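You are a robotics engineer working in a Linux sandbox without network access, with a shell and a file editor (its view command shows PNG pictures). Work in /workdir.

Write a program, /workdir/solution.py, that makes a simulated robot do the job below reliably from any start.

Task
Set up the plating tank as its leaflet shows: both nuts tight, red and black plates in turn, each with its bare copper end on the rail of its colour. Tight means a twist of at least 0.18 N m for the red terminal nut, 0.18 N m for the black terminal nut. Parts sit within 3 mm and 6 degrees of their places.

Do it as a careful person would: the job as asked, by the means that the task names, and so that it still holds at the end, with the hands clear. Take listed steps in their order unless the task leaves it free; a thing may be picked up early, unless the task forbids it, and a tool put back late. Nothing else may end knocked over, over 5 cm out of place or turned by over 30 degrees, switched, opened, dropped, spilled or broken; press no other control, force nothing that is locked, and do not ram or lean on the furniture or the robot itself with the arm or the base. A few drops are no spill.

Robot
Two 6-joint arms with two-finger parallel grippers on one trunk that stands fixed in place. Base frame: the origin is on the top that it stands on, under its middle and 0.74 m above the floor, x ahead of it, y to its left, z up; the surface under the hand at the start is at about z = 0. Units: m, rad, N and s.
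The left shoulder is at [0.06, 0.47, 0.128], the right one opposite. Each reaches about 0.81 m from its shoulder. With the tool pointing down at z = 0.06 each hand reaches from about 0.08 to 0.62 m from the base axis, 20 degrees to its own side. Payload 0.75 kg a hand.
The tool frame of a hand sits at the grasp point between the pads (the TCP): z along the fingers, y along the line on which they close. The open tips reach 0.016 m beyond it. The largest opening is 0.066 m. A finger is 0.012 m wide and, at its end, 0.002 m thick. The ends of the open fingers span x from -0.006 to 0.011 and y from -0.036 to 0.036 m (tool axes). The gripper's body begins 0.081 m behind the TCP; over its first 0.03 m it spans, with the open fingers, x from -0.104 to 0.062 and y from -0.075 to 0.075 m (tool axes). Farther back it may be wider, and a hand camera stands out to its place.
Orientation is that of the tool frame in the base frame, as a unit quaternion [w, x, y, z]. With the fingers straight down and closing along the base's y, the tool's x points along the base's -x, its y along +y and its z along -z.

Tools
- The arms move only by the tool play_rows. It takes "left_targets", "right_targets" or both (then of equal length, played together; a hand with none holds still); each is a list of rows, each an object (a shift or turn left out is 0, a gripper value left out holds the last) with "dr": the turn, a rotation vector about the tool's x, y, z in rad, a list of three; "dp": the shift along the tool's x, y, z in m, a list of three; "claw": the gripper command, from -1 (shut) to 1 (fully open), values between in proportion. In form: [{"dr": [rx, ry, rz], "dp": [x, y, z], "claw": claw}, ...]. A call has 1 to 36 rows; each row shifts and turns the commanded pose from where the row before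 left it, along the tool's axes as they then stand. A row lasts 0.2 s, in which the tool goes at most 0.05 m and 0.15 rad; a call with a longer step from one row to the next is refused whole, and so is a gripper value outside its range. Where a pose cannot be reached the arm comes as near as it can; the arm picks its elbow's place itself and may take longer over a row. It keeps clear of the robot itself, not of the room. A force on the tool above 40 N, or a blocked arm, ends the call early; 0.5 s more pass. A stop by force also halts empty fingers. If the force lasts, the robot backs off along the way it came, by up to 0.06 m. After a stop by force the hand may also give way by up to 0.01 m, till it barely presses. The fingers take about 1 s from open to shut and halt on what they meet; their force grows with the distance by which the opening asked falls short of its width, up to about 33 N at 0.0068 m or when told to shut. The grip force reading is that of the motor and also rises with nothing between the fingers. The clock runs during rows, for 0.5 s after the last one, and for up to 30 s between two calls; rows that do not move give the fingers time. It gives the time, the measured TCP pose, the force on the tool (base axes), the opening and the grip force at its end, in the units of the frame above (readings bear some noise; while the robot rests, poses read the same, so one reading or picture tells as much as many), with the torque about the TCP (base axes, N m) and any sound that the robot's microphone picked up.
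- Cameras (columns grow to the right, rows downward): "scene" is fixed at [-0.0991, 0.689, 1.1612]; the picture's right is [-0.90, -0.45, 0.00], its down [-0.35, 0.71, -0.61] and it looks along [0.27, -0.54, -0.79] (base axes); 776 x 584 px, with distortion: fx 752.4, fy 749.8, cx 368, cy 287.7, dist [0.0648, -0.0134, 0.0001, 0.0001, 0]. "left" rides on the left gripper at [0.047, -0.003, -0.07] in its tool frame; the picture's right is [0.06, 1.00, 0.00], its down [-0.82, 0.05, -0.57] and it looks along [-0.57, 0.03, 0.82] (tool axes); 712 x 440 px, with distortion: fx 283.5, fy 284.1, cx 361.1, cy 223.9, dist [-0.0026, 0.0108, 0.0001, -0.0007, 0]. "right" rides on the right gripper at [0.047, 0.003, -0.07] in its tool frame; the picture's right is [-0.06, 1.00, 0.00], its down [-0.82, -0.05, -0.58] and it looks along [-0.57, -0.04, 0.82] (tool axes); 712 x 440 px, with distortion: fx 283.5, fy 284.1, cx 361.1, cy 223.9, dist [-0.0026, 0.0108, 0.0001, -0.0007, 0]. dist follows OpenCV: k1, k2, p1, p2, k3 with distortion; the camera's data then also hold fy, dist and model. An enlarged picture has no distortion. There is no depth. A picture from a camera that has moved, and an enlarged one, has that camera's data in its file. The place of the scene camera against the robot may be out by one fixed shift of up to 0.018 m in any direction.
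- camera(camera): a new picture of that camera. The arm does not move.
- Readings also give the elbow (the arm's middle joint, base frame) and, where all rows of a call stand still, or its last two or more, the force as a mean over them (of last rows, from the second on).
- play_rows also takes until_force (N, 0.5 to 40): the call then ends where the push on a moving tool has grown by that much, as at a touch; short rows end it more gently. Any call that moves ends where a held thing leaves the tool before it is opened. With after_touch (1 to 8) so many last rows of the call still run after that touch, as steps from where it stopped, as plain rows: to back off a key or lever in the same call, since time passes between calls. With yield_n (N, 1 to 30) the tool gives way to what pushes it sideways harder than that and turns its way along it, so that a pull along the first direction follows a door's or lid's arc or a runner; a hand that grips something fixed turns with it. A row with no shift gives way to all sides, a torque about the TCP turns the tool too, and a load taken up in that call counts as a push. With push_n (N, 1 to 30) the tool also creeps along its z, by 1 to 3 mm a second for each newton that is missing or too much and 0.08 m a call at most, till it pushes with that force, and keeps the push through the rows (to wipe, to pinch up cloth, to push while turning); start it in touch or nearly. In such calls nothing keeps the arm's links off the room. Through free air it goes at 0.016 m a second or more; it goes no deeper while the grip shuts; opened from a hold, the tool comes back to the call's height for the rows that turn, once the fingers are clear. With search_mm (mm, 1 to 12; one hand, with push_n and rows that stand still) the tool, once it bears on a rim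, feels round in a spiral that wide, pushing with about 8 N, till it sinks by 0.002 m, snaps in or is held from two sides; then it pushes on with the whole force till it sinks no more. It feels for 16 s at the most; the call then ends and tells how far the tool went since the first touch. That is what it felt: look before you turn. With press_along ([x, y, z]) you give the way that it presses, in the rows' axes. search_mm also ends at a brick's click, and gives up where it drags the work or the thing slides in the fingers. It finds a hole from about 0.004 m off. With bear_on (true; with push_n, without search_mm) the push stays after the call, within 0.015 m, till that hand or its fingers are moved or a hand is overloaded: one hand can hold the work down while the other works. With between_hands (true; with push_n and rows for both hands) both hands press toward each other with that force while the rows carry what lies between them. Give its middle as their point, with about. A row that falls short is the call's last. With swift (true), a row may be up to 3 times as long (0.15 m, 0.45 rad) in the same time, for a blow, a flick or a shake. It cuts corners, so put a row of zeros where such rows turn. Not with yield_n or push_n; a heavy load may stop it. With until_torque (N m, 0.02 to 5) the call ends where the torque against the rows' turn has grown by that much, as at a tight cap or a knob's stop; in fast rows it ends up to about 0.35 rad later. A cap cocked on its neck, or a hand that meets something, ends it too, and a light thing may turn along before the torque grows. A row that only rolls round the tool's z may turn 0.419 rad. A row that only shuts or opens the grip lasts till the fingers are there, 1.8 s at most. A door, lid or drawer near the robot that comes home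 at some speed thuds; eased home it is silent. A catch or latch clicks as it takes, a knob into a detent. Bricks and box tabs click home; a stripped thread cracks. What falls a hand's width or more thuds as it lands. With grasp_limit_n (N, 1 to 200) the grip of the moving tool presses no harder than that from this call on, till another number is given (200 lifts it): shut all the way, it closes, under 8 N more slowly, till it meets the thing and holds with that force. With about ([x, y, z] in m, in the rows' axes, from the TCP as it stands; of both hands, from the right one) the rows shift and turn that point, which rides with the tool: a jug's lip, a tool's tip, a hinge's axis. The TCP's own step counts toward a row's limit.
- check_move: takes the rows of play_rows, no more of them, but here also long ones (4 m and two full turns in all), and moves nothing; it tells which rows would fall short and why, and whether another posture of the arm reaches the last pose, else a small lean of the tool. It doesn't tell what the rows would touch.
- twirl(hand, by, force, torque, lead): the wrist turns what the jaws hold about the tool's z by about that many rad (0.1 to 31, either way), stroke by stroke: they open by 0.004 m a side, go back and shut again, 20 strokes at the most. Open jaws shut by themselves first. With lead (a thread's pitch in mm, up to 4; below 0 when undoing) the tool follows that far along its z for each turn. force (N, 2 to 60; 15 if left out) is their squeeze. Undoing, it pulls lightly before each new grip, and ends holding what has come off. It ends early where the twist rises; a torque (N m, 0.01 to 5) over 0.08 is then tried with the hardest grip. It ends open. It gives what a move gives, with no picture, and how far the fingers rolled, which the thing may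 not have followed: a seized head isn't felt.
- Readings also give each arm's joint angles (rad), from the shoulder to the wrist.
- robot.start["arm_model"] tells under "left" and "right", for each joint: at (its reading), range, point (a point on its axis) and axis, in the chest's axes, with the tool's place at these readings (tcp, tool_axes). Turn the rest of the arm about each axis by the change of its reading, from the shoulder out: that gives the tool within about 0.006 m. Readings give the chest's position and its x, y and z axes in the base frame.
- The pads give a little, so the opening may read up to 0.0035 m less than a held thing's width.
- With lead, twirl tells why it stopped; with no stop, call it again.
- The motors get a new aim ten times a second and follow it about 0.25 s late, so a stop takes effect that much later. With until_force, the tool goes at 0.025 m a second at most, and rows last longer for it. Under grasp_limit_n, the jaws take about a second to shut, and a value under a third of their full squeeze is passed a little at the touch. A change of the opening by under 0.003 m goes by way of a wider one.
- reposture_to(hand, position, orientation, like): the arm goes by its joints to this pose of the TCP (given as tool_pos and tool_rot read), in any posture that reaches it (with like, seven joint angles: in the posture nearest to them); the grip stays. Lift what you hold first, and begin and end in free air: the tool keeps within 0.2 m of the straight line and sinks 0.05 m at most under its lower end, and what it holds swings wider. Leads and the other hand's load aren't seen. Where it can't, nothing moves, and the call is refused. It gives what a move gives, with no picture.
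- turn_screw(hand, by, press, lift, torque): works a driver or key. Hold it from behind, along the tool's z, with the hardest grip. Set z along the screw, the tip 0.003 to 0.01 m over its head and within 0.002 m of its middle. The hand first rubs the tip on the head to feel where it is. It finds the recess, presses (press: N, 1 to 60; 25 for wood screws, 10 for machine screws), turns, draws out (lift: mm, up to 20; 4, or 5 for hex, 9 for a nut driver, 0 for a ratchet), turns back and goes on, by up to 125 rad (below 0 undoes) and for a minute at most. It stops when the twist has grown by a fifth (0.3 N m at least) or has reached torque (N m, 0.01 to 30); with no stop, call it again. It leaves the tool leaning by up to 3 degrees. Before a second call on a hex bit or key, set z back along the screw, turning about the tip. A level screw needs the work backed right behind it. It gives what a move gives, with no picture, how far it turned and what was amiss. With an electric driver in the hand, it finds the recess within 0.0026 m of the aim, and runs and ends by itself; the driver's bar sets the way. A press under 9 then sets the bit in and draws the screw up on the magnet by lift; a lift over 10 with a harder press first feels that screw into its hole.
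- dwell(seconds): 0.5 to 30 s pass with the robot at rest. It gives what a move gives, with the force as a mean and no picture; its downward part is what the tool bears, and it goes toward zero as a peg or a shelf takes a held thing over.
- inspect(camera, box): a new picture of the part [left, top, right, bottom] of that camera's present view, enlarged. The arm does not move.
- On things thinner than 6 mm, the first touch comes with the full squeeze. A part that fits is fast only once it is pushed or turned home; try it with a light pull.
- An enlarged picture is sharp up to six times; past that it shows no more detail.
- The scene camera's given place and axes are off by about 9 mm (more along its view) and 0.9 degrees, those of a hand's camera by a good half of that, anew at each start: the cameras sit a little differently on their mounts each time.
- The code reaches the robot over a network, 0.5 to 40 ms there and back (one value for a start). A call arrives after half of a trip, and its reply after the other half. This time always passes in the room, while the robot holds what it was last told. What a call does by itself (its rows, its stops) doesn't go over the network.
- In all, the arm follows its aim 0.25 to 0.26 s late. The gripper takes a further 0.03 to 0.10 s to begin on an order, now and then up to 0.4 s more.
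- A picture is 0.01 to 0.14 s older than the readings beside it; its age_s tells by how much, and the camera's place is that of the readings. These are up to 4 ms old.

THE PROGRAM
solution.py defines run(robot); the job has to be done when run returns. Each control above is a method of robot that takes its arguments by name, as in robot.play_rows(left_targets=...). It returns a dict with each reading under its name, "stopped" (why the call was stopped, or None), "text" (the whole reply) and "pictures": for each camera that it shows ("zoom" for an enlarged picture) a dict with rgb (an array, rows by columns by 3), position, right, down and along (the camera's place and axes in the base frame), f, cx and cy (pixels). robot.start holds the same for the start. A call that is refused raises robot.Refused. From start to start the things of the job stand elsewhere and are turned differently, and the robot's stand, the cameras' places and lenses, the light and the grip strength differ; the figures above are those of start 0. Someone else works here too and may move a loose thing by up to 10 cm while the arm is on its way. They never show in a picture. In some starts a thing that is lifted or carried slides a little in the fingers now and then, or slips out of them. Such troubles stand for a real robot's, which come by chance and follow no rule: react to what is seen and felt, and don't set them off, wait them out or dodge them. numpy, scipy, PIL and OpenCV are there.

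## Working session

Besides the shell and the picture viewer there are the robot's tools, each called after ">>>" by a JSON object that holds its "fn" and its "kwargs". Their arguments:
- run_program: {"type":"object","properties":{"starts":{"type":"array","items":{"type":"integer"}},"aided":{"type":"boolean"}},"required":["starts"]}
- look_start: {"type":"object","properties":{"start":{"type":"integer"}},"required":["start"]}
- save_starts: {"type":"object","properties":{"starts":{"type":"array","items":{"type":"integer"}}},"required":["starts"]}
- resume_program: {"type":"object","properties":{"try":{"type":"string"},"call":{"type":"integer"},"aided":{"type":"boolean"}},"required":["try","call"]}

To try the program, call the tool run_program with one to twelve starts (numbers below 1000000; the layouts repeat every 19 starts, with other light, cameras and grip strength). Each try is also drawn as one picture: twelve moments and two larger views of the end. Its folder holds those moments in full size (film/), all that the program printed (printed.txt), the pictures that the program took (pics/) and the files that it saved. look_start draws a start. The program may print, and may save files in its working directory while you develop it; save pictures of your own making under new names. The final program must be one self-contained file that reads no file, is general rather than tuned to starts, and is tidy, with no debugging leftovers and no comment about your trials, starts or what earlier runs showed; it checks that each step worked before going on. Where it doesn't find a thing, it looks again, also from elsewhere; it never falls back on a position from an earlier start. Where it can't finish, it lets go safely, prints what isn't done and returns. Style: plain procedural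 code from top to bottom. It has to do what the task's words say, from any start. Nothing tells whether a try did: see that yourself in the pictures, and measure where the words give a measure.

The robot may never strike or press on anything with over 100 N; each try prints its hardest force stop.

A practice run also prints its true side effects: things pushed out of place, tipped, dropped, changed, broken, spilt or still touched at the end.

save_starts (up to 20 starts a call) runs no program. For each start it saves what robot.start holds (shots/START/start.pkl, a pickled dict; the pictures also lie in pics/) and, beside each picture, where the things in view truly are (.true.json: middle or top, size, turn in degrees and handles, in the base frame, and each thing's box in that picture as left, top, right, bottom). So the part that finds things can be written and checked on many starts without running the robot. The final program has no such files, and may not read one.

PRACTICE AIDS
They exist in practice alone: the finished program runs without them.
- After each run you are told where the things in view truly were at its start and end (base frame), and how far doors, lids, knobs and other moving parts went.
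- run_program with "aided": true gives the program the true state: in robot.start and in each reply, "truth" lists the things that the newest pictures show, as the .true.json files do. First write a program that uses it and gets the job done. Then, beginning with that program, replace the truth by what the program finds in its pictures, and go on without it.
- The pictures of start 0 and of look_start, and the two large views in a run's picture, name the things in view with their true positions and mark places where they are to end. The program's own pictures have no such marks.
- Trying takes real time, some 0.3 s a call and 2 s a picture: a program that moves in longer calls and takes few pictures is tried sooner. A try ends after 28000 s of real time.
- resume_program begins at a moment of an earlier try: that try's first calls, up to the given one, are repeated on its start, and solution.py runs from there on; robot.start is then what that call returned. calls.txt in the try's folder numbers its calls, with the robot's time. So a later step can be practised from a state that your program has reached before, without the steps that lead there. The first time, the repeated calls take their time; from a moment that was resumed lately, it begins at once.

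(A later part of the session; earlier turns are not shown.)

```bash
cd /workdir && cat src/a_head.py src/b_shapes.py src/c_kin.py
```

```text
"""Sets up the plating tank as its leaflet shows.

The parts are found with the two hand cameras by fitting solid models to the edges in the pictures. One Kalman
filter holds the parts' poses together with the errors of the arms and the camera mounts, so every look also
calibrates the robot. Each part is then picked, looked at in the fingers, lowered into its place and checked.
"""
from types import SimpleNamespace as Record

import cv2
import numpy as np
from numpy.linalg import inv, norm
from scipy.optimize import linear_sum_assignment
from scipy.spatial import ConvexHull
from scipy.spatial.transform import Rotation

MM = 0.001
DEG = np.pi / 180
UP = np.array([0.0, 0.0, 1.0])

world = Record()


class Trouble(Exception):
    """A step did not go as planned."""


def changed(record, **fields):
    return Record(**{**vars(record), **fields})


# ---------------------------------------------------------------- geometry

def pose(position=(0, 0, 0), rotation=np.eye(3)):
    matrix = np.eye(4)
    matrix[:3, :3] = rotation
    matrix[:3, 3] = position
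    return matrix


def rot_x(angle):
    c, s = np.cos(angle), np.sin(angle)
    return np.array([[1, 0, 0], [0, c, -s], [0, s, c]])


def rot_y(angle):
    c, s = np.cos(angle), np.sin(angle)
    return np.array([[c, 0, s], [0, 1, 0], [-s, 0, c]])


def rot_z(angle):
    c, s = np.cos(angle), np.sin(angle)
    return np.array([[c, -s, 0], [s, c, 0], [0, 0, 1]])


def skew(v):
    return np.array([[0, -v[2], v[1]], [v[2], 0, -v[0]], [-v[1], v[0], 0]])


def twist(x):
    """The pose of a shift x[:3] and a rotation vector x[3:]."""
    return pose(x[:3], cv2.Rodrigues(np.array(x[3:], float))[0])


def between(a, b):
    """The shift and rotation vector that lead from pose a to pose b, in a's axes."""
    step = inv(a) @ b
    r = step[:3, :3]
    axis = np.array([r[2, 1] - r[1, 2], r[0, 2] - r[2, 0], r[1, 0] - r[0, 1]]) / 2
    angle = np.arctan2(norm(axis), (np.trace(r) - 1) / 2)
    return np.r_[step[:3, 3], axis / np.sinc(angle / np.pi) if angle < 3 else cv2.Rodrigues(r)[0][:, 0]]


def adjoint(matrix):
    """Carries a small shift and turn from a pose's own axes into its parent's."""
    r = matrix[:3, :3]
    return np.block([[r, skew(matrix[:3, 3]) @ r], [np.zeros((3, 3)), r]])


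def apply(matrix, points):
    return np.asarray(points) @ matrix[:3, :3].T + matrix[:3, 3]


def raised(matrix, height):
    return pose(UP * height) @ matrix


def tilt_of(matrix):
    return np.arccos(np.clip(matrix[2, 2], -1, 1))


def spread(shift_mm, turn_deg):
    """The covariance of a pose from its standard deviations."""
    return np.diag(np.r_[np.ones(3) * shift_mm * MM, np.ones(3) * turn_deg * DEG] ** 2)


# ---------------------------------------------------------------- shapes (mm)

# Mean and width of log(red / green), log(green / blue) and log brightness of each surface. The last four may have any
# colour: a small dark spot, a hole darker than its rim, any hole, and a surface that only hides what is behind it.
TONES = {
    'red': (1.0, 0.19, 5.05, 0.2, 0.14, 0.5),
    'copper': (0.53, 0.58, 4.95, 0.13, 0.17, 0.55),
    'orange': (0.65, 0.97, 5.3, 0.13, 0.25, 0.4),
    'yellow': (0.2, 1.45, 5.3, 0.12, 0.4, 0.4),
    'green': (-0.68, 0.52, 4.75, 0.22, 0.14, 0.45),
    'blue': (-0.34, -0.42, 4.8, 0.15, 0.1, 0.45),
    'black': (0.06, 0.11, 3.95, 0.085, 0.09, 0.5),
    'ivory': (0.05, 0.12, 5.1, 0.08, 0.11, 0.55),
    'grey': (0.03, 0.08, 4.65, 0.08, 0.08, 0.33),
    'white': (0.05, 0.12, 5.35, 0.08, 0.11, 0.33),
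    'steel': (0, 0, 4.8, 0.2, 0.2, 1.2),
    'dot': (0, 0, 4.5, 9, 9, 9),
    'pit': (0, 0, 4.5, 9, 9, 9),
    'hole': (0, 0, 4.5, 9, 9, 9),
    'blind': (0, 0, 4.5, 9, 9, 9),
}
COLOUR = {name: index for index, name in enumerate(TONES)}
TONE_TABLE = np.array(list(TONES.values()), 'f4')


def box(x0, x1, y0, y1, z0, z1):
    return [(x, y, z) for x in (x0, x1) for y in (y0, y1) for z in (z0, z1)]


def ring(radius, z, count, x=0, y=0):
    return [(x + radius * np.cos(a), y + radius * np.sin(a), z) for a in np.arange(count) * 2 * np.pi / count]


def lathe(x, y, profile, count=20):
    return [point for radius, z in profile for point in ring(radius, z, count, x, y)]


def hole(x, y, radius, z, look='hole'):
    """The mouth of a hole, as a thin disc."""
    return look, lathe(x, y, [(radius, z - 0.05), (radius, z + 0.05)], 20 if radius > 2 else 6)


def make_shape(solids, marks=(), step=3):
    """A model of convex solids, each (colour, corners), with points along their edges.

    The marks, each (colour, points, wanted), say where a picture should and should not show a colour.
    """
    shape, rows = Record(solids=[], source=solids), []
    for index, (colour, corners) in enumerate(solids):
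        corners = np.array(corners, float) * MM
        hull = ConvexHull(corners)
        normals = hull.equations[:, :3]
        shape.solids.append(Record(colour=COLOUR[colour], corners=corners,
                                   planes=np.unique(hull.equations.round(6), axis=0)))
        for face, triangle in enumerate(hull.simplices):
            for corner, other in enumerate(hull.neighbors[face]):
                a, b = corners[np.delete(triangle, corner)]
                length = norm(b - a)
                if other > face and normals[face] @ normals[other] < 0.99999 and length > 0.4 * MM:
                    count = max(1, round(length / MM / step))
                    rows += [[*(a + (b - a) * (k + 0.5) / count), *(b - a) / length, *normals[face], *normals[other],
                              length / count, index, COLOUR[colour]] for k in range(count)]
    rows = np.array(rows)
    shape.points, shape.along, shape.side_a, shape.side_b = np.split(rows[:, :12], 4, axis=1)
    shape.length, shape.solid, shape.colour = rows[:, 12], rows[:, 13].astype(int), rows[:, 14].astype(int)
    shape.corners = np.vstack([solid.corners for solid in shape.solids])
    shape.middles = np.array([solid.corners.mean(0) for solid in shape.solids])[shape.solid]
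    shape.marks = [(COLOUR[colour], np.array(points, 'f4') * MM, wanted) for colour, points, wanted in marks]
    return shape


def tank_shape(parts=()):
    """The tank with these parts in it.

    Origin: the middle of the rim's top; +x: the end with two holes and the nuts; +y: the red side.
    """
    solids = [hole(-107, 0, 7.7, 0), hole(107, 18, 5.7, 0), hole(107, -18, 3.7, 0),
              ('ivory', box(-130, 130, -62, 62, -95.5, -81.5))]
    solids += [('blind' if colour == 'grey' else colour, apply(part.pose, np.array(corners) * MM) / MM)
               for part in parts for colour, corners in part.shape.source if colour != 'dot']
    for s, colour in ((1, 'red'), (-1, 'black')):
        solids += [('grey', box(-124, 124, s * 40, s * 60, -7, 0)), ('grey', box(s * 96, s * 124, -40, 40, -15.6, 0)),
                   (colour, box(-90, 90, s * 45.3, s * 60.3, -0.05, 0.1)),
                   (colour, box(-90, 90, s * 60.1, s * 60.3, -7.1, 0))]
        solids += [('steel', lathe(x, s * 50, [(3, 0), (3, 7.2), (1.75, 12.4)], 12)) for x in (-104, 104)]
    xs = (12, -81, -60, -36, -12, 36, 60, 81)
    marks = [('red', [(x, 53, 0) for x in xs], True), ('black', [(x, -53, 0) for x in xs], True),
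             ('red', [(-97, 56, 0), (97, 56, 0)], False),
             ('red', [(x, y, 0) for x in xs[1::2] for y in (40, 66)], False)]
    return make_shape(solids, marks)


def sparger_shape():
    """Origin: the middle of the pipe ring's underside; the riser stands at -x."""
    solids = [('grey', lathe(-88, 0, [(5, 8), (5, 95.2)], 16)),
              ('blue', lathe(-88, 0, [(7, 95.2), (7, 120), (5.6, 122)]))]
    for s in (1, -1):
        solids += [('grey', [(z, x, y) for x, y, z in lathe(s * 32, 5, [(5, -92), (5, 92)], 16)]),
                   ('grey', [(x, z, y) for x, y, z in lathe(s * 88, 5, [(5, -36), (5, 36)], 16)])]
        solids += [hole(x, s * 32, 1.2, 10, 'dot') for x in range(-72, 73, 16)]
    xs = (-70, -35, 0, 35, 70)
    marks = [('blue', [(-88, 0, 117), (-88, 0, 102)], True),
             ('grey', [(x, y, 5) for x in xs for y in (-32, 32)] + [(88, -15, 5), (88, 15, 5)], True),
             ('grey', [(x, y, 5) for x in xs[1:] for y in (-46, -18, 18, 46)], False)]
    return make_shape(solids, marks)


def rail_shape(colour):
    """Origin: the middle of the underside; x along the rail."""
    solids = [('copper', box(-113.8, 113.8, -6.75, 6.75, 0, 5)), hole(-104, 0, 3.75, 5), hole(104, 0, 3.75, 5)]
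    for s in (1, -1):
        for x in (0, 24, 48, 72):
            profile = [(x + 4.6, 5), (x + 4.6, 10), (x + 6.75, 13)]
            profile += [(x + 19.4, 5), (x + 19.4, 10), (x + 17.25, 13)] if x < 72 else [(85.9, 5), (84.6, 13)]
            solids.append((colour, [(s * x, y, z) for x, z in profile for y in (-6.8, 6.8)]))
    marks = [(colour, [(x, 0, 10) for x in (12, -12, 36, -36, 60, -60, 81, -81)], True),
             ('copper', [(x, 0, 4) for x in (0, 24, -24, 48, -48, 72, -72)], True),
             ('copper', [(x, 0, 4) for x in (-110.5, -95, 95, 110.5)], True),
             ('copper', [(-120, 0, 4), (120, 0, 4)], False)]
    return make_shape(solids, marks)


def nut_shape(colour):
    """Origin: the middle of the boss's underside."""
    solids = [(colour, lathe(0, 0, [(11.8, 6), (12.8, 7), (12.8, 15.8), (11.8, 16.8)], 24)),
              (colour, lathe(0, 0, [(6.8, 0), (6.8, 6)])), hole(0, 0, 3.3, 16.8, 'pit'), hole(0, 0, 3.3, 0, 'pit')]
    marks = [(colour, [(7, 0, 11.5)] + ring(10, 11.5, 12)[k::3] + ring(6.5, 11.5, 6)[k::3], True) for k in range(3)]
    return make_shape(solids, marks + [(colour, ring(19, 11.5, 8), False)])


def plate_shape(colour):
    """Origin: the middle of the bar's underside; +x: the bare copper end."""
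    tab = box(-15.8, 15.8, -3.05, 3.05, 7.1, 26.5) + box(-14.9, 14.9, -3.95, 3.95, 7.1, 26.5)
    solids = [('copper', box(-30.5, 62, -3.85, 3.85, 0, 7.1)), ('white', box(-62, -30.5, -3.85, 3.85, 0, 7.1)),
              (colour, tab + box(-14, 14, -2.15, 2.15, 7.1, 27.4)),
              ('steel', box(-38, 38, -1.1, 1.1, -63, 0) + box(-34, 34, -1.1, 1.1, -69, 0))]
    marks = [(colour, [(x, 0, 22) for x in (0, -12, 12)], True), ('copper', [(x, 0, 4) for x in (28, 43, 58)], True),
             ('white', [(x, 0, 4) for x in (-36, -47, -58)], True), ('copper', [(68, 0, 4), (-36, 0, 4)], False)]
    return make_shape(solids, marks)


def probe_shape(colour, cap, stem):
    """Origin: the tip."""
    solids = [(colour, lathe(0, 0, [(cap, 60), (cap, 87.7), (cap - 1.5, 90)])),
              ('steel', lathe(0, 0, [(stem - 1.35, 0), (stem, 2), (stem, 60)], 16))]
    marks = [(colour, [(0, 0, 86), (0, 0, 65)] + ring(cap - 3, 76, 4), True), (colour, ring(cap + 9, 76, 6), False)]
    return make_shape(solids, marks)


def leaflet_shape():
    """Origin: the middle of the lower edge; z up the board, which faces -x."""
    paper = [(0, y, 4) for y in (0, -180, -90, 90, 180)] + [(0, y, z) for y in (190, 75, -66, -204) for z in (50, 130)]
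    drawings = [(0, y, z) for y in (-85, -135, -185) for z in (28, 66)] + [(0, y, 62) for y in (-25, 0, 25)]
    beside = [(-10, y, -10) for y in (0, -180, -90, 90, 180)] + [(0, y, z) for y in (-225, 225) for z in (20, 70)]
    return make_shape([('white', box(0, 1, -210, 210, 0, 300))],
                      [('white', paper, True), ('white', drawings, False), ('white', beside, False)], step=6)


def finger_solids(opening, tip=(-1.6, 8.4)):
    """The fingers in the tool frame at an opening in mm, each as its wedge and the bulge behind it."""
    wedge = box(*tip, 0, 1.75, 15.9, 15.9) + box(-18.8, 17.8, 4.8, 22.5, -31.6, -31.6)
    bulge = [(x, y, z) for x, z in ((17, -29.5), (24, -37), (28, -48), (24, -57), (-20, -30), (-32, -52), (-25, -77),
                                    (15, -77)) for y in (3, 42)]
    return [(colour, [(x, s * (y + opening / 2), z) for x, y, z in part])
            for s in (1, -1) for colour, part in (('black', wedge), ('blind', bulge))]


# ---------------------------------------------------------------- arm kinematics

LOWEST = np.array([-2.0, -1.2, 0.30, -2.2, 0.25, -3.0])
HIGHEST = np.array([2.0, 1.2, 2.9, 2.2, 2.15, 3.0])
UPPER_ARM = np.array([0.0595, 0, 0.3])
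FOREARM = 0.3
HAND = 0.1998


def chain(arm, q):
    """The nominal tool pose at joint angles q, and its motion (shift at the origin, turn) for each joint."""
    s = -arm.side
    waist = rot_z(s * q[0])
    upper = waist @ rot_y(q[1])
    elbow = arm.shoulder + upper @ UPPER_ARM
    fore = upper @ rot_y(q[2]) @ rot_z(s * q[3])
    wrist = elbow + fore[:, 2] * FOREARM
    hand = fore @ rot_y(q[4]) @ rot_z(s * q[5])
    axes = np.array([s * UP, waist[:, 1], waist[:, 1], s * fore[:, 2], fore[:, 1], s * hand[:, 2]])
    points = np.array([arm.shoulder, arm.shoulder, elbow, wrist, wrist, wrist])
    return pose(wrist + hand[:, 2] * HAND, hand), np.c_[np.cross(points, axes), axes].T


def nominal_joints(arm, tool):
    """The joint angles of a nominal tool pose, or None beyond the arm's length."""
    s = -arm.side
    wrist = tool[:3, 3] - HAND * tool[:3, 2] - arm.shoulder
    upper, crook = norm(UPPER_ARM), np.arctan2(UPPER_ARM[0], UPPER_ARM[2])
    cosine = (wrist @ wrist - upper ** 2 - FOREARM ** 2) / (2 * upper * FOREARM)
    if abs(cosine) > 1:
        return None
    waist, bend = np.arctan2(wrist[1], wrist[0]), np.arccos(cosine)
    pitch = np.arctan2(norm(wrist[:2]), wrist[2]) - np.arctan2(FOREARM * np.sin(bend), upper + FOREARM * cosine)
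    w = (rot_z(waist) @ rot_y(pitch + bend)).T @ tool[:3, :3]
    return np.array([s * waist, pitch - crook, bend + crook, s * np.arctan2(w[1, 2], w[0, 2]),
                     np.arccos(np.clip(w[2, 2], -1, 1)), s * np.arctan2(w[2, 1], -w[2, 0])])


def tool_pose(arm, q=None):
    """Where the tool truly is at the joint readings q (by default the present ones)."""
    return arm.base @ chain(arm, (arm.q if q is None else q) + arm.offset)[0]


def joints(arm, tool, margin=0.0):
    """The joint readings at which the tool truly has this pose, or None if it is out of reach."""
    q = nominal_joints(arm, inv(arm.base) @ tool)
    if q is None:
        return None
    q = q - arm.offset
    return q if (q > LOWEST + margin).all() and (q < HIGHEST - margin).all() else None


def pointing(yaw, lean=0.0):
    """Fingers down, with the camera on the side of the yaw and the tips leaning toward that side."""
    return rot_z(yaw) @ rot_y(-lean) @ np.diag([1.0, -1.0, -1.0])
```

```bash
cd /workdir && cat src/g_setup.py src/h_move.py
```

```text
# ---------------------------------------------------------------- the things and the robot

RIM = 95.5 * MM
TANK_FLOOR = 14 * MM
FINE = range(0, 360, 4)
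COARSE = range(0, 360, 15)


def make_rest(height, yaws, rotation=np.eye(3), height_doubt=0.5, tilt_doubt=0.5, odds=1.0, fallen=False):
    """A way to lie: the origin's height (mm), the yaws to try, and how sure height (mm), roll and pitch (degrees) are.

    Ways in which only a fallen thing lies are tried when a thing has been looked for in vain, or has been lifted.
    """
    return Record(height=height * MM, yaws=yaws, rotation=rotation, height_doubt=height_doubt, tilt_doubt=tilt_doubt,
                  odds=odds, fallen=fallen, level=0)


def make_grasps(pinch, depth, floor, width, gap, yaws, cost=0.0, leans=range(-48, 49, 8), pad=2.5, final=True):
    """Ways to pinch a point of a thing (mm), so far from the fingertips and with these no lower than the floor.

    Those that are not final serve only to bring the thing to where it can be taken better.
    """
    grasps = []
    for lean in leans:
        point = np.array(pinch, float)
        point[2] = max(point[2], floor + depth * np.cos(lean * DEG) + 8.5 * abs(np.sin(lean * DEG)))
        for yaw in yaws:
            rotation = pointing(yaw * DEG, lean * DEG)
            tool = pose((point - rotation @ [pad, 0, 15.9 - depth]) * MM, rotation)
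            grasps.append(Record(tool=tool, pinch=point * MM, width=width * MM, opening=(width + 2 * gap) * MM,
                                 lean=lean, yaw=yaw, final=final, cost=cost + min((lean / 25) ** 2, 4)))
    return grasps


# For each kind, in mm: how far it must be lifted to come free; how far over its place it begins to enter, is lined up
# once more, and how far past it it is pressed; how much of its outline a picture must show; how finely it is sought.
LENGTHS = ('lift', 'entry', 'pause', 'past', 'least_seen', 'grain')
# Then the share of its outline that must fit, and the yaws at which it is the same.
KINDS = {
    'tank': ((0, 0, 0, 0, 200, 6), 0.55, [0]),
    'leaflet': ((0, 0, 0, 0, 150, 10), 0.6, [0]),
    'sparger': ((45, 77, 8, 0.5, 200, 4), 0.45, [0]),
    'rail': ((30, 12.5, 0, 2.5, 150, 4), 0.55, [0, 180]),
    'nut': ((25, 2, 0, 3.5, 35, 3), 0.75, range(0, 360, 15)),
    'plate': ((90, 70, 14, 2, 85, 3.5), 0.4, [0]),
    'probe': ((55, 60, 0, 2, 30, 2), 0.55, range(0, 360, 15)),
}


def add_thing(name, kind, shape, rests, grasps=(), place=(0, 0, 0), yaw=0):
    """Lists a thing with its place (mm, degrees) in the tank's frame.

    Its pose is None while unknown; origin is where it was last picked up; arrived says that it has been over its place.
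    """
    first, (lengths, least_quality, like_yaws) = 2 * ARM_STATES + 6 * len(world.things), KINDS[kind]
    thing = Record(name=name, kind=kind, shape=shape, model=shape, rests=rests, grasps=grasps,
                   turns=[pose(rotation=rot_z(like * DEG)) for like in like_yaws], round=len(like_yaws) > 2,
                   place=pose(np.array(place) * MM, rot_z(yaw * DEG)), slot=slice(first, first + 6),
                   pose=None, origin=None, hand=None, seated=False, arrived=False, done=False, failures=0,
                   idle=[], turned=0, least_quality=least_quality, **dict(zip(LENGTHS, np.array(lengths) * MM)))
    world.things.append(thing)
    return thing


def add_plates():
    rests = [make_rest(83, FINE, height_doubt=1, tilt_doubt=1.5)]
    rests += [make_rest(7, FINE, rot_x(roll * DEG), 6, 6, fallen=True) for roll in (-88, 88)]
    grasps = (make_grasps((0, 0, 19), 8, 9, 7.9, 3.5, (0, 180), 0, range(-32, 49, 8))
              + make_grasps((0, 0, 19), 8, 9, 7.9, 3.5, (0, 180), 14, (-40, -48))
              + make_grasps((0, 0, 19), 8, 9.5, 31.6, 4, (90, 270), 0.5)
              + make_grasps((0, 0, 20), 2, 9.5, 31.6, 4, (90, 270), 12, (-56, -48, 48, 56)))
    for colour, yaw, xs in (('red', 90, (-72, -24, 24, 72)), ('black', -90, (-48, 0, 48))):
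        shape = plate_shape(colour)
        for k, x in enumerate(xs):
            add_thing(f'{colour} plate {k + 1}', 'plate', shape, rests, grasps, (x, 0, 5), yaw)


def add_sparger():
    rests = [make_rest(8, FINE, height_doubt=4, tilt_doubt=2)]
    rests += [make_rest(40, FINE, rot_x(roll * DEG), 5, 5, fallen=True) for roll in (-104, 104)]
    grasps = []
    for yaw in COARSE:
        # Held across its length, the sparger has its ring in the camera's view.
        cost, across = 3 * np.cos(yaw * DEG) ** 2, abs(yaw % 180 - 90) < 40
        grasps += make_grasps((-88, 0, 109), 10, 98, 14, 5, [yaw], cost, range(-16, 49, 8), final=across)
    grasps += make_grasps((-88, 0, 109), 6, 0, 14, 5, (90, 270), 0, np.r_[-112:-55:8, 56:113:8], final=False)
    add_thing('sparger', 'sparger', sparger_shape(), rests, grasps, (0, 0, -79.5))


def add_rails():
    yaws = np.arange(0, 360, 2.4)
    rests = [make_rest(8, yaws, height_doubt=8, tilt_doubt=5),
             make_rest(13, yaws, rot_x(90 * DEG), 8, (0.3, 5), fallen=True)]
    grasps = [grasp for x in (12, -12, 36, -36)
              for grasp in make_grasps((x, 0, 9), 6, 2.5, 13.6, 4, (0, 180), (x / 30) ** 2)]
    grasps += make_grasps((0, 0, 9), 3, 6, 38.8, 2.3, (90, 270), 3, range(-16, 17, 8))
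    grasps += make_grasps((0, 0, 9), 2, 2, 38.8, 2.3, (90, 270), 14, (-56, -48, -40, 40, 48, 56))
    grasps += make_grasps((0, 0, 9), 2, 3, 38.8, 2.3, (90, 270), 18, (-80, -72, -64, 64, 72, 80), final=False)
    for colour, y in (('red', 50), ('black', -50)):
        add_thing(f'{colour} rail', 'rail', rail_shape(colour), rests, grasps, (0, y, 0))


def add_probes():
    for name, colour, cap, stem, x, y in (('heater', 'orange', 9.9, 7, -107, 0), ('probe', 'green', 7.9, 5, 107, 18),
                                          ('thermometer', 'yellow', 7.4, 3, 107, -18)):
        rests = [make_rest(8, [0], height_doubt=1, tilt_doubt=2),
                 make_rest(cap, FINE, rot_y(89 * DEG), 5, 5, fallen=True)]
        # Leaning toward its own side, the camera looks along the stem and sees little of it.
        grasps = (make_grasps((0, 0, 79), 8, 65, 2 * cap, 4, COARSE, 0, range(-48, 9, 8))
                  + make_grasps((0, 0, 79), 8, 65, 2 * cap, 4, COARSE, 8, range(16, 49, 8))
                  + make_grasps((0, 0, 78), 3, 65, 2 * cap, 4, COARSE, 6, (-56, -48)))
        add_thing(name, 'probe', probe_shape(colour, cap, stem), rests, grasps, (x, y, -60))


def add_nuts():
    """A nut stands on its boss, leans on its rim, lies on its side, stands a little askew or lies upside down."""
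    rests = [make_rest(3, [0], height_doubt=5), make_rest(6, range(0, 360, 30), rot_y(47 * DEG), 4, 6, 0.9),
             make_rest(15, range(0, 360, 30), rot_y(90 * DEG), 4, 5, 0.9), make_rest(3, [0], np.eye(3), 5, 5, 0.9),
             make_rest(20, [0], rot_y(180 * DEG), 5, 5, 0.8, fallen=True)]
    grasps = (make_grasps((0, 0, 14), 4, 10, 25.6, 4, COARSE, 0, [0], pad=0)
              + make_grasps((0, 0, 14), 4, 9, 25.6, 4, COARSE, 12, [-15, 15])
              + make_grasps((0, 0, 14), 4, 8, 25.6, 4, COARSE, 16, [-22, 22])
              + make_grasps((0, 0, 11.4), 5, 2, 25.6, 4, COARSE, 0.2, np.r_[-176:0:8, 8:177:8], final=False)
              + make_grasps((0, 0, 15), 2.5, 10, 25.6, 3, range(0, 360, 5), 10, range(-24, 25, 4), final=False))
    for colour, y in (('red', 50), ('black', -50)):
        add_thing(f'{colour} nut', 'nut', nut_shape(colour), rests, grasps, (104, y, 11))


def make_things():
    """Lists the things in the order in which they are sought: the tall and plain ones first."""
    world.things = []
    world.tank = add_thing('tank', 'tank', tank_shape(), [make_rest(95.5, FINE, height_doubt=0.3, tilt_doubt=0.1)])
    add_plates()
    add_sparger()
    add_rails()
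    add_probes()
    leaning = make_rest(3, range(-30, 31, 3), rot_y(30 * DEG), 2, 1)
    world.leaflet = add_thing('leaflet', 'leaflet', leaflet_shape(), [leaning])
    add_nuts()


def make_arm(name, side, start):
    arm = Record(name=name, side=side, shoulder=np.array([0.06, 0.47 * side, 0.128]), first=ARM_STATES * (side < 0),
                 offset=np.zeros(6), base=np.eye(4), bias=np.zeros(6), held=None, synced=False)
    arm.q = np.delete(start['arm_model'][name]['at'], 2)
    arm.aim, arm.opening = arm.q.copy(), start[name + '_gripper_width']
    picture = start['pictures'][name]
    axes = np.array([picture['right'], picture['down'], picture['along']]).T
    arm.eye = inv(chain(arm, arm.q)[0]) @ pose(picture['position'], cv2.Rodrigues(cv2.Rodrigues(axes)[0])[0])
    arm.home = np.array([0, -0.3, 1.4, 0, 1.75, 0])
    return arm


def set_up(robot):
    world.robot, world.random, world.hands, world.bare, world.slots = robot, np.random.default_rng(0), {}, None, []
    world.arms = [make_arm('left', 1, robot.start), make_arm('right', -1, robot.start)]
    make_things()
    trunk = [('grey', lathe(0, 0, [(58, 0), (58, 70)])), ('grey', lathe(0, 0, [(30, 70), (30, 600)], 10))]
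    foot = make_shape([('grey', lathe(0, 0, [(100, 0), (100, 15), (60, 50), (60, 130)], 24))], step=10)
    world.stands = [('trunk', make_shape(trunk, step=10), np.eye(4))]
    world.stands += [('foot', foot, pose(arm.shoulder * [1, 1, 0])) for arm in world.arms]
    doubt = np.r_[0.025, 0.02, 0.025, 0.045, 0.04, 0.04, np.repeat([2 * MM, 0.25 * DEG, 4.5 * MM, 0.4 * DEG], 3)]
    world.covariance = np.diag(np.r_[doubt, doubt, np.zeros(6 * len(world.things))] ** 2)


# ---------------------------------------------------------------- moving

CRUISE = 0.15
WIDE_OPEN = 66 * MM
# The hand behind the fingers: their runner, the camera, the bracket opposite and the wrist.
BODY = [('blind', corners) for corners in (box(-31, 27, -75, 75, -106, -79), box(27, 62, -14, 14, -92, -68),
                                           box(-112, -31, -25, 25, -134, -88), box(-48, 48, -48, 48, -230, -106))]


def take_in(reply):
    """Notes the joint readings, refined by the tool's position, the openings and the torques about the vertical."""
    for arm in world.arms:
        q = np.delete(reply[arm.name + '_joint angles'], 2)
        tool, motion = chain(arm, q)
        shifts = motion[:3] + np.cross(motion[3:].T, tool[:3, 3]).T
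        arm.q = q + np.linalg.pinv(shifts) @ (reply[arm.name + '_tool_pos'] - tool[:3, 3])
        arm.opening, arm.twist = reply[arm.name + '_gripper_width'], reply[arm.name + '_torque'][2]


def aim_for(arm, q, heading=0):
    """The aim that brings the soft joints to readings q: ahead of their sag, and of their friction where they move."""
    reach = abs(0.306 * np.sin(q[1] + 0.196) + FOREARM * np.sin(q[1] + q[2]))
    sag, friction = np.array([0, 50 * reach - 5, 11, 0, 0, 0]), np.array([5.3, 27 * reach, 8.5, 1.3, 2.5, 4])
    return q + arm.bias + (friction * heading - sag) / 1000


def lose_aim(arm):
    arm.aim, arm.synced = aim_for(arm, arm.q), False


def command(arm, control, **arguments):
    """Calls one of the robot's controls for an arm; a stop or a refusal is a trouble."""
    try:
        reply = control(**arguments)
        take_in(reply)
        why = reply['stopped']
    except world.robot.Refused as refusal:
        why = str(refusal)
    if why:
        for either in world.arms:
            lose_aim(either)
        raise Trouble(f'the {arm.name} arm was stopped ({why})')


def sync(arm):
    """Sets the arm's aim outright: rows only shift it, and a stop leaves it unknown."""
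    arm.bias = np.zeros(6)
    arm.aim, arm.synced = aim_for(arm, arm.q), True
    tool = chain(arm, arm.aim)[0]
    turn = Rotation.from_matrix(tool[:3, :3]).as_quat()
    command(arm, world.robot.reposture_to, hand=arm.name, position=tool[:3, 3].tolist(),
            orientation=np.roll(turn, 1).tolist(), like=np.insert(arm.aim, 2, 0).tolist())


def play(arm, rows):
    for first in range(0, len(rows), 36):
        command(arm, world.robot.play_rows, **{arm.name + '_targets': rows[first:first + 36]})


def rows_to(arm, aim):
    """The rows that take the arm's aim to these joint angles; a mere roll may go faster."""
    turn = 0.14 if (aim != arm.aim)[:5].any() else 0.36
    for count in range(1 + int(abs(aim - arm.aim).max() / turn), 200):
        tools = [chain(arm, q)[0] for q in np.linspace(arm.aim, aim, count + 1)]
        steps = [between(a, b).round(9) for a, b in zip(tools, tools[1:])]
        if all(norm(step[:3]) < 0.04 and norm(step[3:]) < turn for step in steps):
            break
    arm.aim = aim
    return [{'dp': step[:3].tolist(), 'dr': step[3:].tolist()} for step in steps]


def follow(arm, path, gain=0.6, start=None):
    """Leads the joint readings along a path, and learns a share of what they miss its end by."""
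    rows, wanted, heading = [], arm.q if start is None else start, np.zeros(6)
    for q in path:
        moves = abs(q - wanted) > [0.0008, 0.0015, 0.0015, 0.0015, 0.0015, 0.0015]
        heading, wanted = np.where(moves, np.sign(q - wanted), heading), np.where(moves, q, wanted)
        rows += rows_to(arm, aim_for(arm, wanted, heading))
    play(arm, rows + [{}] * (len(rows) > 2 or start is not None))
    DEBUG('follow', arm.name, (arm.q - wanted) * 1000, heading, arm.bias * 1000)
    miss = between(tool_pose(arm, wanted), tool_pose(arm))
    if norm(miss[:3]) > 30 * MM or norm(miss[3:5]) > 0.1 or abs(miss[5]) > 0.5:
        lose_aim(arm)
        raise Trouble(f'the {arm.name} arm did not get where it was sent')
    step = gain * (wanted - arm.q)
    arm.bias = arm.bias + step / max(abs(step).max() / 0.02, 1)


def joints_for(arm, tool):
    q = joints(arm, tool)
    if q is None:
        raise Trouble(f'a pose is out of the {arm.name} arm\'s reach')
    return q


def astray(arm, tool):
    """How far the fingertips, or the corners of what they hold, are beside where this tool pose would put them."""
    points = apply(arm.held.pose, arm.held.shape.corners) if arm.held else box(-0.02, 0.02, -0.02, 0.02, 0, 0.016)
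    return norm((apply(tool_pose(arm), points) - apply(tool, points)) * [1, 1, 0.3], axis=1).max()


def settle(arm, tool, within=0.7 * MM):
    """Brings the tool to a nearby pose, by as many small corrections as the soft joints need."""
    goal = joints_for(arm, tool)
    for count in range(7):
        if astray(arm, tool) < within * (1 + count / 8):
            break
        follow(arm, np.linspace(arm.q, goal, 2 + int(astray(arm, tool) / 0.01))[1:])
    DEBUG('settle', count, astray(arm, tool) * 1000)


def column(arm, tool, height, start=None):
    """The joint readings from a tool pose straight up by a height, or as far as the arm goes without stretching out."""
    path = [joints_for(arm, tool) if start is None else start]
    for step in np.linspace(0, height, 2 + int(height / 0.01))[1:]:
        q = joints(arm, raised(tool, step), -0.04)
        if q is None or q[2] < 0.42:
            break
        path.append(q)
    return path


def rise(arm, height):
    follow(arm, column(arm, tool_pose(arm), height, arm.q))


def descend(arm, tool, height, within):
    """Goes over a tool pose and then straight down to a height over it."""
    drop = tool_pose(arm)[2, 3] - tool[2, 3] - height
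    if drop > 3 * MM:
        follow(arm, column(arm, raised(tool, height), drop)[::-1])
    settle(arm, raised(tool, height), within)


def lower(arm, tool, height):
    """Comes straight down to a pose from a height over it, pushing a few newtons at most; tells the height left."""
    free_bias = arm.bias
    for step in [*np.linspace(height, 0, 2 + int(height / 0.004))[1:], 0, 0]:
        follow(arm, [joints_for(arm, raised(tool, step))], gain=0.5)
        added = arm.bias - free_bias
        push = norm(between(tool_pose(arm), tool_pose(arm, arm.q + added)) * [1, 1, 1, 0.2, 0.2, 0.2])
        arm.bias = free_bias + added / max(push / (5 * MM), 1)
        left = tool_pose(arm)[2, 3] - tool[2, 3]
        DEBUG('lower', step * 1000, (tool_pose(arm)[:3, 3] - raised(tool, step)[:3, 3]) * 1000)
        if left - step > 6 * MM or (step == 0 and left < 1 * MM):
            break
    if left > 1 * MM:
        arm.bias = free_bias
    play(arm, rows_to(arm, aim_for(arm, arm.q)))
    return left


def grip(arm, opening):
    """Sets the fingers to an opening; 0 shuts them with full force."""
    play(arm, [{'claw': float(np.clip((opening + 0.5 * MM) / (33 * MM) - 1, -1, 1)) if opening else -1.0}, {}])


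def hand_solids(opening):
    key = round(opening / MM)
    if key not in world.hands:
        world.hands[key] = make_shape(finger_solids(key, (-6, 11)) + BODY, step=50).solids
    return world.hands[key]


def obstacles(but=None):
    """Points on the edges of all known things and stands."""
    placed = [(thing.shape, world_pose(thing)) for thing in known_things() if thing.hand is None and thing is not but]
    placed += [(shape, there) for _, shape, there in world.stands]
    leaflet = [apply(there, [(0, y, z) for y in np.arange(-0.2, 0.21, 0.02) for z in np.arange(0.02, 0.3, 0.02)])
               for shape, there in placed if shape is world.leaflet.shape]
    return np.vstack([apply(there, shape.points) for shape, there in placed] + leaflet)


def gaps(solids, placed, points):
    """For each solid: about how far the nearest of the points is, up to 30 mm."""
    local, found = apply(inv(placed), points[norm(points - placed[:3, 3], axis=1) < 0.28]), []
    for solid in solids:
        near = local[((local > solid.corners.min(0) - 0.03) & (local < solid.corners.max(0) + 0.03)).all(1)]
        found.append((near @ solid.planes[:, :3].T + solid.planes[:, 3]).max(1).min(initial=0.03))
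    return np.array(found)


def lowest(arm, tool):
    """The lowest corner of the hand and its load at a tool pose."""
    corners = apply(tool, np.vstack([solid.corners for solid in hand_solids(arm.opening)]
                                    + ([apply(arm.held.pose, arm.held.shape.corners)] if arm.held else [])))
    return corners[corners[:, 2].argmin()]


def headroom(arm, tool):
    """How far up from a tool pose the hand and its load must go to pass over everything."""
    return max(CRUISE - lowest(arm, tool)[2], 0)


def lifted(arm, q):
    """The joints with the arm swung up at the shoulder till the hand and its load pass over everything."""
    q = q.copy()
    for _ in range(3):
        low = lowest(arm, tool_pose(arm, q))
        q[1] -= max(CRUISE - low[2], 0) / max(norm((low - arm.shoulder)[:2]), 0.2)
    return q


def route(arm, start, goal):
    return [lifted(arm, q) for q in np.linspace(start, goal, 2 + int(abs(goal - start).max() / 0.06))]


def room_along(arm, path):
    """How near the hand and its load come to anything tall along a path of joint readings."""
    points = obstacles()
    points = points[points[:, 2] > CRUISE - 0.015]
    tools = [tool_pose(arm, q) for q in path]
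    room = [gaps(hand_solids(arm.opening), tool, points).min() for tool in tools]
    return min(room + [gaps(arm.held.shape.solids, tool @ arm.held.pose, points).min() for tool in tools if arm.held])


def refresh_aim(arm):
    """Before a long move: where the aim has become doubtful, lifts the hand clear and sets the aim anew."""
    if not arm.synced or abs(arm.bias).max() > 0.02:
        follow(arm, [lifted(arm, arm.q)])
        sync(arm)


def park(arm):
    if abs(arm.q - arm.home).max() > 0.1:
        refresh_aim(arm)
        follow(arm, route(arm, arm.q, arm.home))


def travel(arm, goal):
    """Goes up, over and down to these joint readings, with the other arm out of the way."""
    park(world.arms[arm.side > 0])
    refresh_aim(arm)
    path = route(arm, arm.q, goal)
    if room_along(arm, path) < 0.012:
        detours = [route(arm, arm.q, via) + route(arm, via, goal) for via in
                   (np.r_[(arm.q[0] + goal[0]) / 2, arm.home[1:5], roll] for roll in (arm.q[5], goal[5]))]
        path = max([path] + detours, key=lambda candidate: room_along(arm, candidate))
    for k in range(6):
        world.covariance[arm.first + k, arm.first + k] += 0.001 ** 2 * norm(goal - arm.q)
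    follow(arm, path + [goal])
```

```bash
cd /workdir && cat src/i_look.py src/j_plan.py
```

```text
# ---------------------------------------------------------------- looking about

# Where the left camera goes to see the table: x, y, z, yaw and lean (degrees). The right one mirrors it.
SURVEY = [(0.28, 0.03, 0.42, -90, 22), (0.29, 0.2, 0.43, -90, 17), (0.31, 0.37, 0.44, -90, 17),
          (0.33, 0.53, 0.44, 90, 17)]
AHEAD = 0.2, 0.2, 0.42, -20, 48


def view_from(arm, spot, shake=0, crop=NEAR_BOX):
    """A picture from a spot, changed by as much of the shake as the arm reaches."""
    for share in (1, 0.5, 0):
        x, y, z, yaw, lean = np.add(spot, share * shake)
        rotation = pointing(yaw * arm.side * DEG, lean * DEG)
        tool = pose([x, y * arm.side, z] - rotation @ arm.eye[:3, 3], rotation)
        if joints(arm, tool, 0.1) is not None:
            break
    travel(arm, joints_for(arm, tool))
    return take_view(arm, crop)


def view_of(arm, point, distance, crop=NEAR_BOX):
    """A picture of a point from a distance, from one of the sides that the arm reaches easily."""
    choices = []
    for yaw in range(0, 360, 20):
        for lean in (10, 20, 30, 40):
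            rotation = pointing(yaw * DEG, lean * DEG)
            sight = rotation @ rot_y(-14 * DEG)[:, 2]
            q = joints(arm, pose(point - distance * sight - rotation @ arm.eye[:3, 3], rotation), 0.1)
            if q is not None and q[2] > 0.6:
                choices.append((abs(lean - 15) / 15 + abs(q - arm.q).max() / 3 + world.random.random(), q))
    for _, q in sorted(choices, key=lambda choice: choice[0]):
        if room_along(arm, [lifted(arm, q)]) > 0.02:
            travel(arm, lifted(arm, q))
            return take_view(arm, crop)
    raise Trouble(f'the {arm.name} camera cannot be brought over a place')


def confirm(views, thing):
    """Refines a thing's place from pictures, or drops it if none of them shows the thing there."""
    loosen(thing, spread(1, 0.5))
    coloured = thing is world.tank or any(own_colour(view, thing, expect(view, thing)[0]) > 0.5 for view in views)
    if not coloured or not sum(track(view, thing, tries=2) for view in views):
        thing.pose = None


def survey():
    """Looks the whole table over, drops the places that no longer hold and searches for what is missing."""
    views, shake = [], world.random.uniform(-1, 1, 5) * [0.02, 0.04, 0.01, 30, 6] * (world.bare is not None)
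    for arm in world.arms:
        if not arm.held:
            grip(arm, WIDE_OPEN)
        views += [view_from(arm, spot, shake) for spot in SURVEY]
        if world.bare is None:
            calibrate_eye(views[-len(SURVEY):])
        if world.leaflet.pose is None and arm.side > 0:
            views.append(view_from(arm, AHEAD, crop=WIDE_BOX))
    if world.tank.pose is not None:
        confirm(views, world.tank)
    if world.tank.pose is None and not detect(views, world.tank, world.tank.rests):
        raise Trouble('the tank is not to be seen')
    for arm in world.arms[::-1]:
        views.append(view_of(arm, world.tank.pose[:3, 3], 0.33))
        track(views[-1], world.tank, tries=8)
    for thing in world.things:
        if thing.grasps and not thing.done and not thing.hand:
            if thing.pose is None and thing.arrived:
                set_pose(thing, thing.place, spread(2, 2), seated=True)
            if thing.pose is not None:
                confirm(views, thing)
    find_things(views)
    map_table(views)


# ---------------------------------------------------------------- planning

def by_trunk(arm, tool):
    """How near the trunk's axis the arm passes on its way from the shoulder to the wrist."""
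    start, way = arm.shoulder[:2], (tool[:3, 3] - HAND * tool[:3, 2] - arm.shoulder)[:2]
    return norm(start + way * np.clip(-(start @ way) / (way @ way), 0, 1))


def strain(arm, tool, height):
    """The cost of a tool pose, and of the same a height over it, for an arm's reach and for its camera's view."""
    low = joints(arm, tool, 0.08) if tool[2, 2] < -0.5 and abs(tool[2, 1]) < 0.25 else None
    high = None if low is None or by_trunk(arm, tool) < 0.115 else joints(arm, raised(tool, height), 0.08)
    if high is None or min(low[2], high[2]) < 0.5:
        return np.inf
    stretch, gaze = max(0.85 - min(low[2], high[2]), 0, low[2] - 2.1), max(0.55 + (tool @ arm.eye)[2, 2], 0)
    return (stretch / 0.3) ** 2 + (gaze / 0.2) ** 2 + 20 * tool[2, 1] ** 2


def crowding(tool, opening, points):
    """The cost of how near the hand comes to the table and to these points."""
    solids = hand_solids(opening)
    room = gaps(solids, tool, points) / MM
    height = np.array([(solid.corners @ tool[2, :3]).min() + tool[2, 3] for solid in solids]) / MM
    tips = min(room[[0, 2]].min(), 12 if height[[0, 2]].min() > -3 else -3)
    others = np.delete(np.minimum(room, height - 6), [0, 2]).min() - 3
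    return sum((max(12 - gap, 0) / 6) ** 2 + 8 * max(1.5 - gap, 0) for gap in (tips, others))


def around(points, there):
    return points[norm(points - there[:3, 3], axis=1) < 0.35]


def holds(thing, there, height, grasps):
    """The holds, each (cost, arm, grasp), for having a thing in hand at a pose and up to a height over it."""
    points, found = around(obstacles(thing), there), {}
    for arm in world.arms:
        for index, grasp in enumerate(grasps):
            tool = there @ grasp.tool
            cost = grasp.cost + strain(arm, tool, height) + thing.failures * world.random.random()
            key = arm.name, grasp.lean if thing.round else index
            limit = found[key][0] if key in found else 50 + 15 * thing.failures
            if cost < limit:
                cost += crowding(tool, grasp.opening, points)
            if cost < limit:
                found[key] = cost, arm, grasp
    return sorted(found.values(), key=lambda hold: hold[0])


def best_move(thing, choices, goal, height, points, limit, slacks=((0, 0),)):
    """Of these holds, the cheapest with which the arm also has the thing at the goal; None if there is none.

    The slacks, each (degrees, mm), say how far tipped and how far over the goal the thing may be let go.
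    """
    points, corners, best = around(points, goal), thing.shape.corners, None
    for cost, arm, grasp in choices:
        for tilt, drop in slacks:
            tipped = twist([0, 0, 0, *grasp.tool[:3, 1] * tilt * DEG])
            tipped = raised(tipped, drop * MM + corners[:, 2].min() - (corners @ tipped[2, :3]).min())
            for turn in thing.turns:
                total, tool = cost + abs(tilt) / 8 + drop / 3, goal @ turn @ tipped @ grasp.tool
                if total < limit:
                    total += strain(arm, tool, height - drop * MM)
                if total < limit:
                    total += crowding(tool, grasp.opening, points)
                if total < limit:
                    best = Record(cost=total, arm=arm, grasp=grasp, turn=turn @ tipped, drop=drop * MM, spot=None)
                    limit = total
    return best


def choices_for(thing, there, height, final):
    """The holds on a thing at a pose, by default where it is; if final, only those fit for its last move."""
    grasps = [grasp for grasp in thing.grasps if grasp.final or not final]
    if there is None and thing.hand:
        choices = [(0, thing.hand, thing.hand.grasp)] if thing.hand.grasp.final or not final else []
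    else:
        choices = holds(thing, world_pose(thing) if there is None else there, height, grasps)
    if final and thing.kind == 'nut':
        strokes = [min(len(longest_stroke(thing, arm, grasp, h)) for h in (0, -THREAD)) for _, arm, grasp in choices]
        choices = [(cost + 100 / stroke - 1, *hold) for (cost, *hold), stroke in zip(choices, strokes) if stroke > 10]
    return sorted(choices, key=lambda hold: hold[0])


def direct_move(thing, choices, place, limit=80):
    slacks = [(0, drop) for drop in ((0, 8, 16, 24) if thing.kind == 'probe' else (0,))]
    return best_move(thing, choices, world.tank.pose @ place, thing.entry + 12 * MM, obstacles(thing), limit, slacks)


def room_on_table(points):
    """For each cell of the table: how far it is from these points and from all that is not bare."""
    bare = world.bare.copy()
    taken = np.rint((points[points[:, 2] < CRUISE] - CELLS[0, 0])[:, :2] / CELL).astype(int)
    bare[tuple(np.clip(taken, 0, np.array(bare.shape) - 1).T)] = False
    return cv2.distanceTransform(np.pad(bare[1:-1, 1:-1], 1).astype('u1'), cv2.DIST_L2, 3) * CELL


def free_spots(thing, rest, points):
    """Poses in a rest on the bare table, or in the rack's empty slots, each with the room around it."""
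    if thing.kind == 'plate':
        return [(1, slot @ pose(rotation=rot_z(yaw))) for slot in world.slots for yaw in (0, np.pi)
                if all(norm(world_pose(other)[:3, 3] - slot[:3, 3]) > 0.015 for other in known_things())]
    room, edges = room_on_table(points), thing.shape.points @ rest.rotation.T
    footprint = np.unique((edges * [1, 1, 0] / CELL / 2).round(), axis=0) * CELL * 2
    middles, spots = CELLS[::3, ::3][room[::3, ::3] > 0] - UP * edges[:, 2].min(), []
    for yaw in np.arange(0, 360, 15 if len(rest.yaws) > 1 else 360) * DEG:
        cells = np.rint((middles[:, None] + footprint @ rot_z(yaw).T - CELLS[0, 0])[..., :2] / CELL).astype(int)
        cells = np.clip(cells, 0, np.array(room.shape) - 1)
        least = room[cells[..., 0], cells[..., 1]].min(1)
        spots += [(gap, pose(middle, rot_z(yaw) @ rest.rotation))
                  for gap, middle in zip(least, middles) if gap > 12 * MM]
    return spots


def relay_move(thing, rest, first, last, limit):
    """The cheapest move with one of the first holds to a spot where one of the last can take the thing; or None."""
    points, ranked, best = obstacles(thing), [], None
    arms = [[arm for arm in world.arms if any(hold[1] is arm for hold in choices)] for choices in (first, last)]
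    for gap, spot in free_spots(thing, rest, points):
        middle = apply(spot, thing.grasps[0].pinch)[:2]
        far = sum((max(min(norm(middle - arm.shoulder[:2]) for arm in able) - 0.47, 0) / 0.04) ** 2 for able in arms)
        cost = (max(0.03 - gap, 0) / 0.01) ** 2 + (max(0.18 - norm(middle), 0) / 0.04) ** 2
        ranked.append((far + cost + 4 * world.random.random(), cost, spot))
    slacks = [(0, 0)]
    if thing.kind == 'nut' and rest is thing.rests[0]:
        slacks += [(-16, 0), (16, 0)]
    if thing.kind in ('sparger', 'rail') and abs(first[0][2].lean) > 50:
        slacks += [(tilt, 0) for tilt in (-20, 20, -35, 35, -50, 50)]
    for _, cost, spot in sorted(ranked, key=lambda entry: entry[0])[:100]:
        move = best_move(thing, first, spot, thing.lift, points, limit - cost - last[0][0] - 1, slacks)
        onward = move and best_move(thing, last, spot, thing.lift, points, limit - cost - move.cost - 1)
        if onward:
            best, limit = move, move.cost + onward.cost + cost
            best.cost, best.spot = limit, spot
            best.onward = onward  # DEV
    return best


def plan(thing):
    """The next move of a thing: to its place or, where no arm and grasp serve both ends, to a spot on the way."""
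    limit = 80 + 20 * thing.failures
    move = direct_move(thing, choices_for(thing, None, thing.lift, final=True), thing.place, limit)
    if move is None or move.cost > 12:
        first = choices_for(thing, None, thing.lift, final=False)
        last = choices_for(thing, world.tank.pose @ thing.place, thing.entry + 12 * MM, final=True)
        if first and last and thing.kind != 'probe':
            move = relay_move(thing, thing.rests[0], first, last, move.cost - 6 if move else limit) or move
        # A tipped nut that cannot be righted where it is, is first laid down as it lies, in the open.
        tipped = thing.kind == 'nut' and tilt_of(world_pose(thing)) > 30 * DEG
        if first and last and tipped and (move is None or thing.origin is None):
            righting = [(grasp.cost + 8, arm, grasp) for arm in world.arms for grasp in thing.grasps
                        if abs(grasp.lean) <= 48 and grasp.lean % 8 == 0 and grasp.yaw == 0]
            righting.sort(key=lambda hold: hold[0])
            for rest in thing.rests[1:3]:
                move = relay_move(thing, rest, first, righting, move.cost - 6 if move else limit) or move
    if move is None:
        raise Trouble(f'no arm can bring the {thing.name} to its place')
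    return move


def share_places(plates):
    """Gives like plates their places so that as many as possible are within the reach of one arm."""
    places = [plate.place for plate in plates]
    costs = np.full((len(plates), len(plates)), 100.0)
    for row, plate in enumerate(plates):
        choices = [] if plate.pose is None else holds(plate, world_pose(plate), plate.lift, plate.grasps)
        for col, place in enumerate(places):
            move = direct_move(plate, choices, place)
            costs[row, col] = move.cost if move else 100
    for row, col in zip(*linear_sum_assignment(costs ** 2)):
        plates[row].place = places[col]
```

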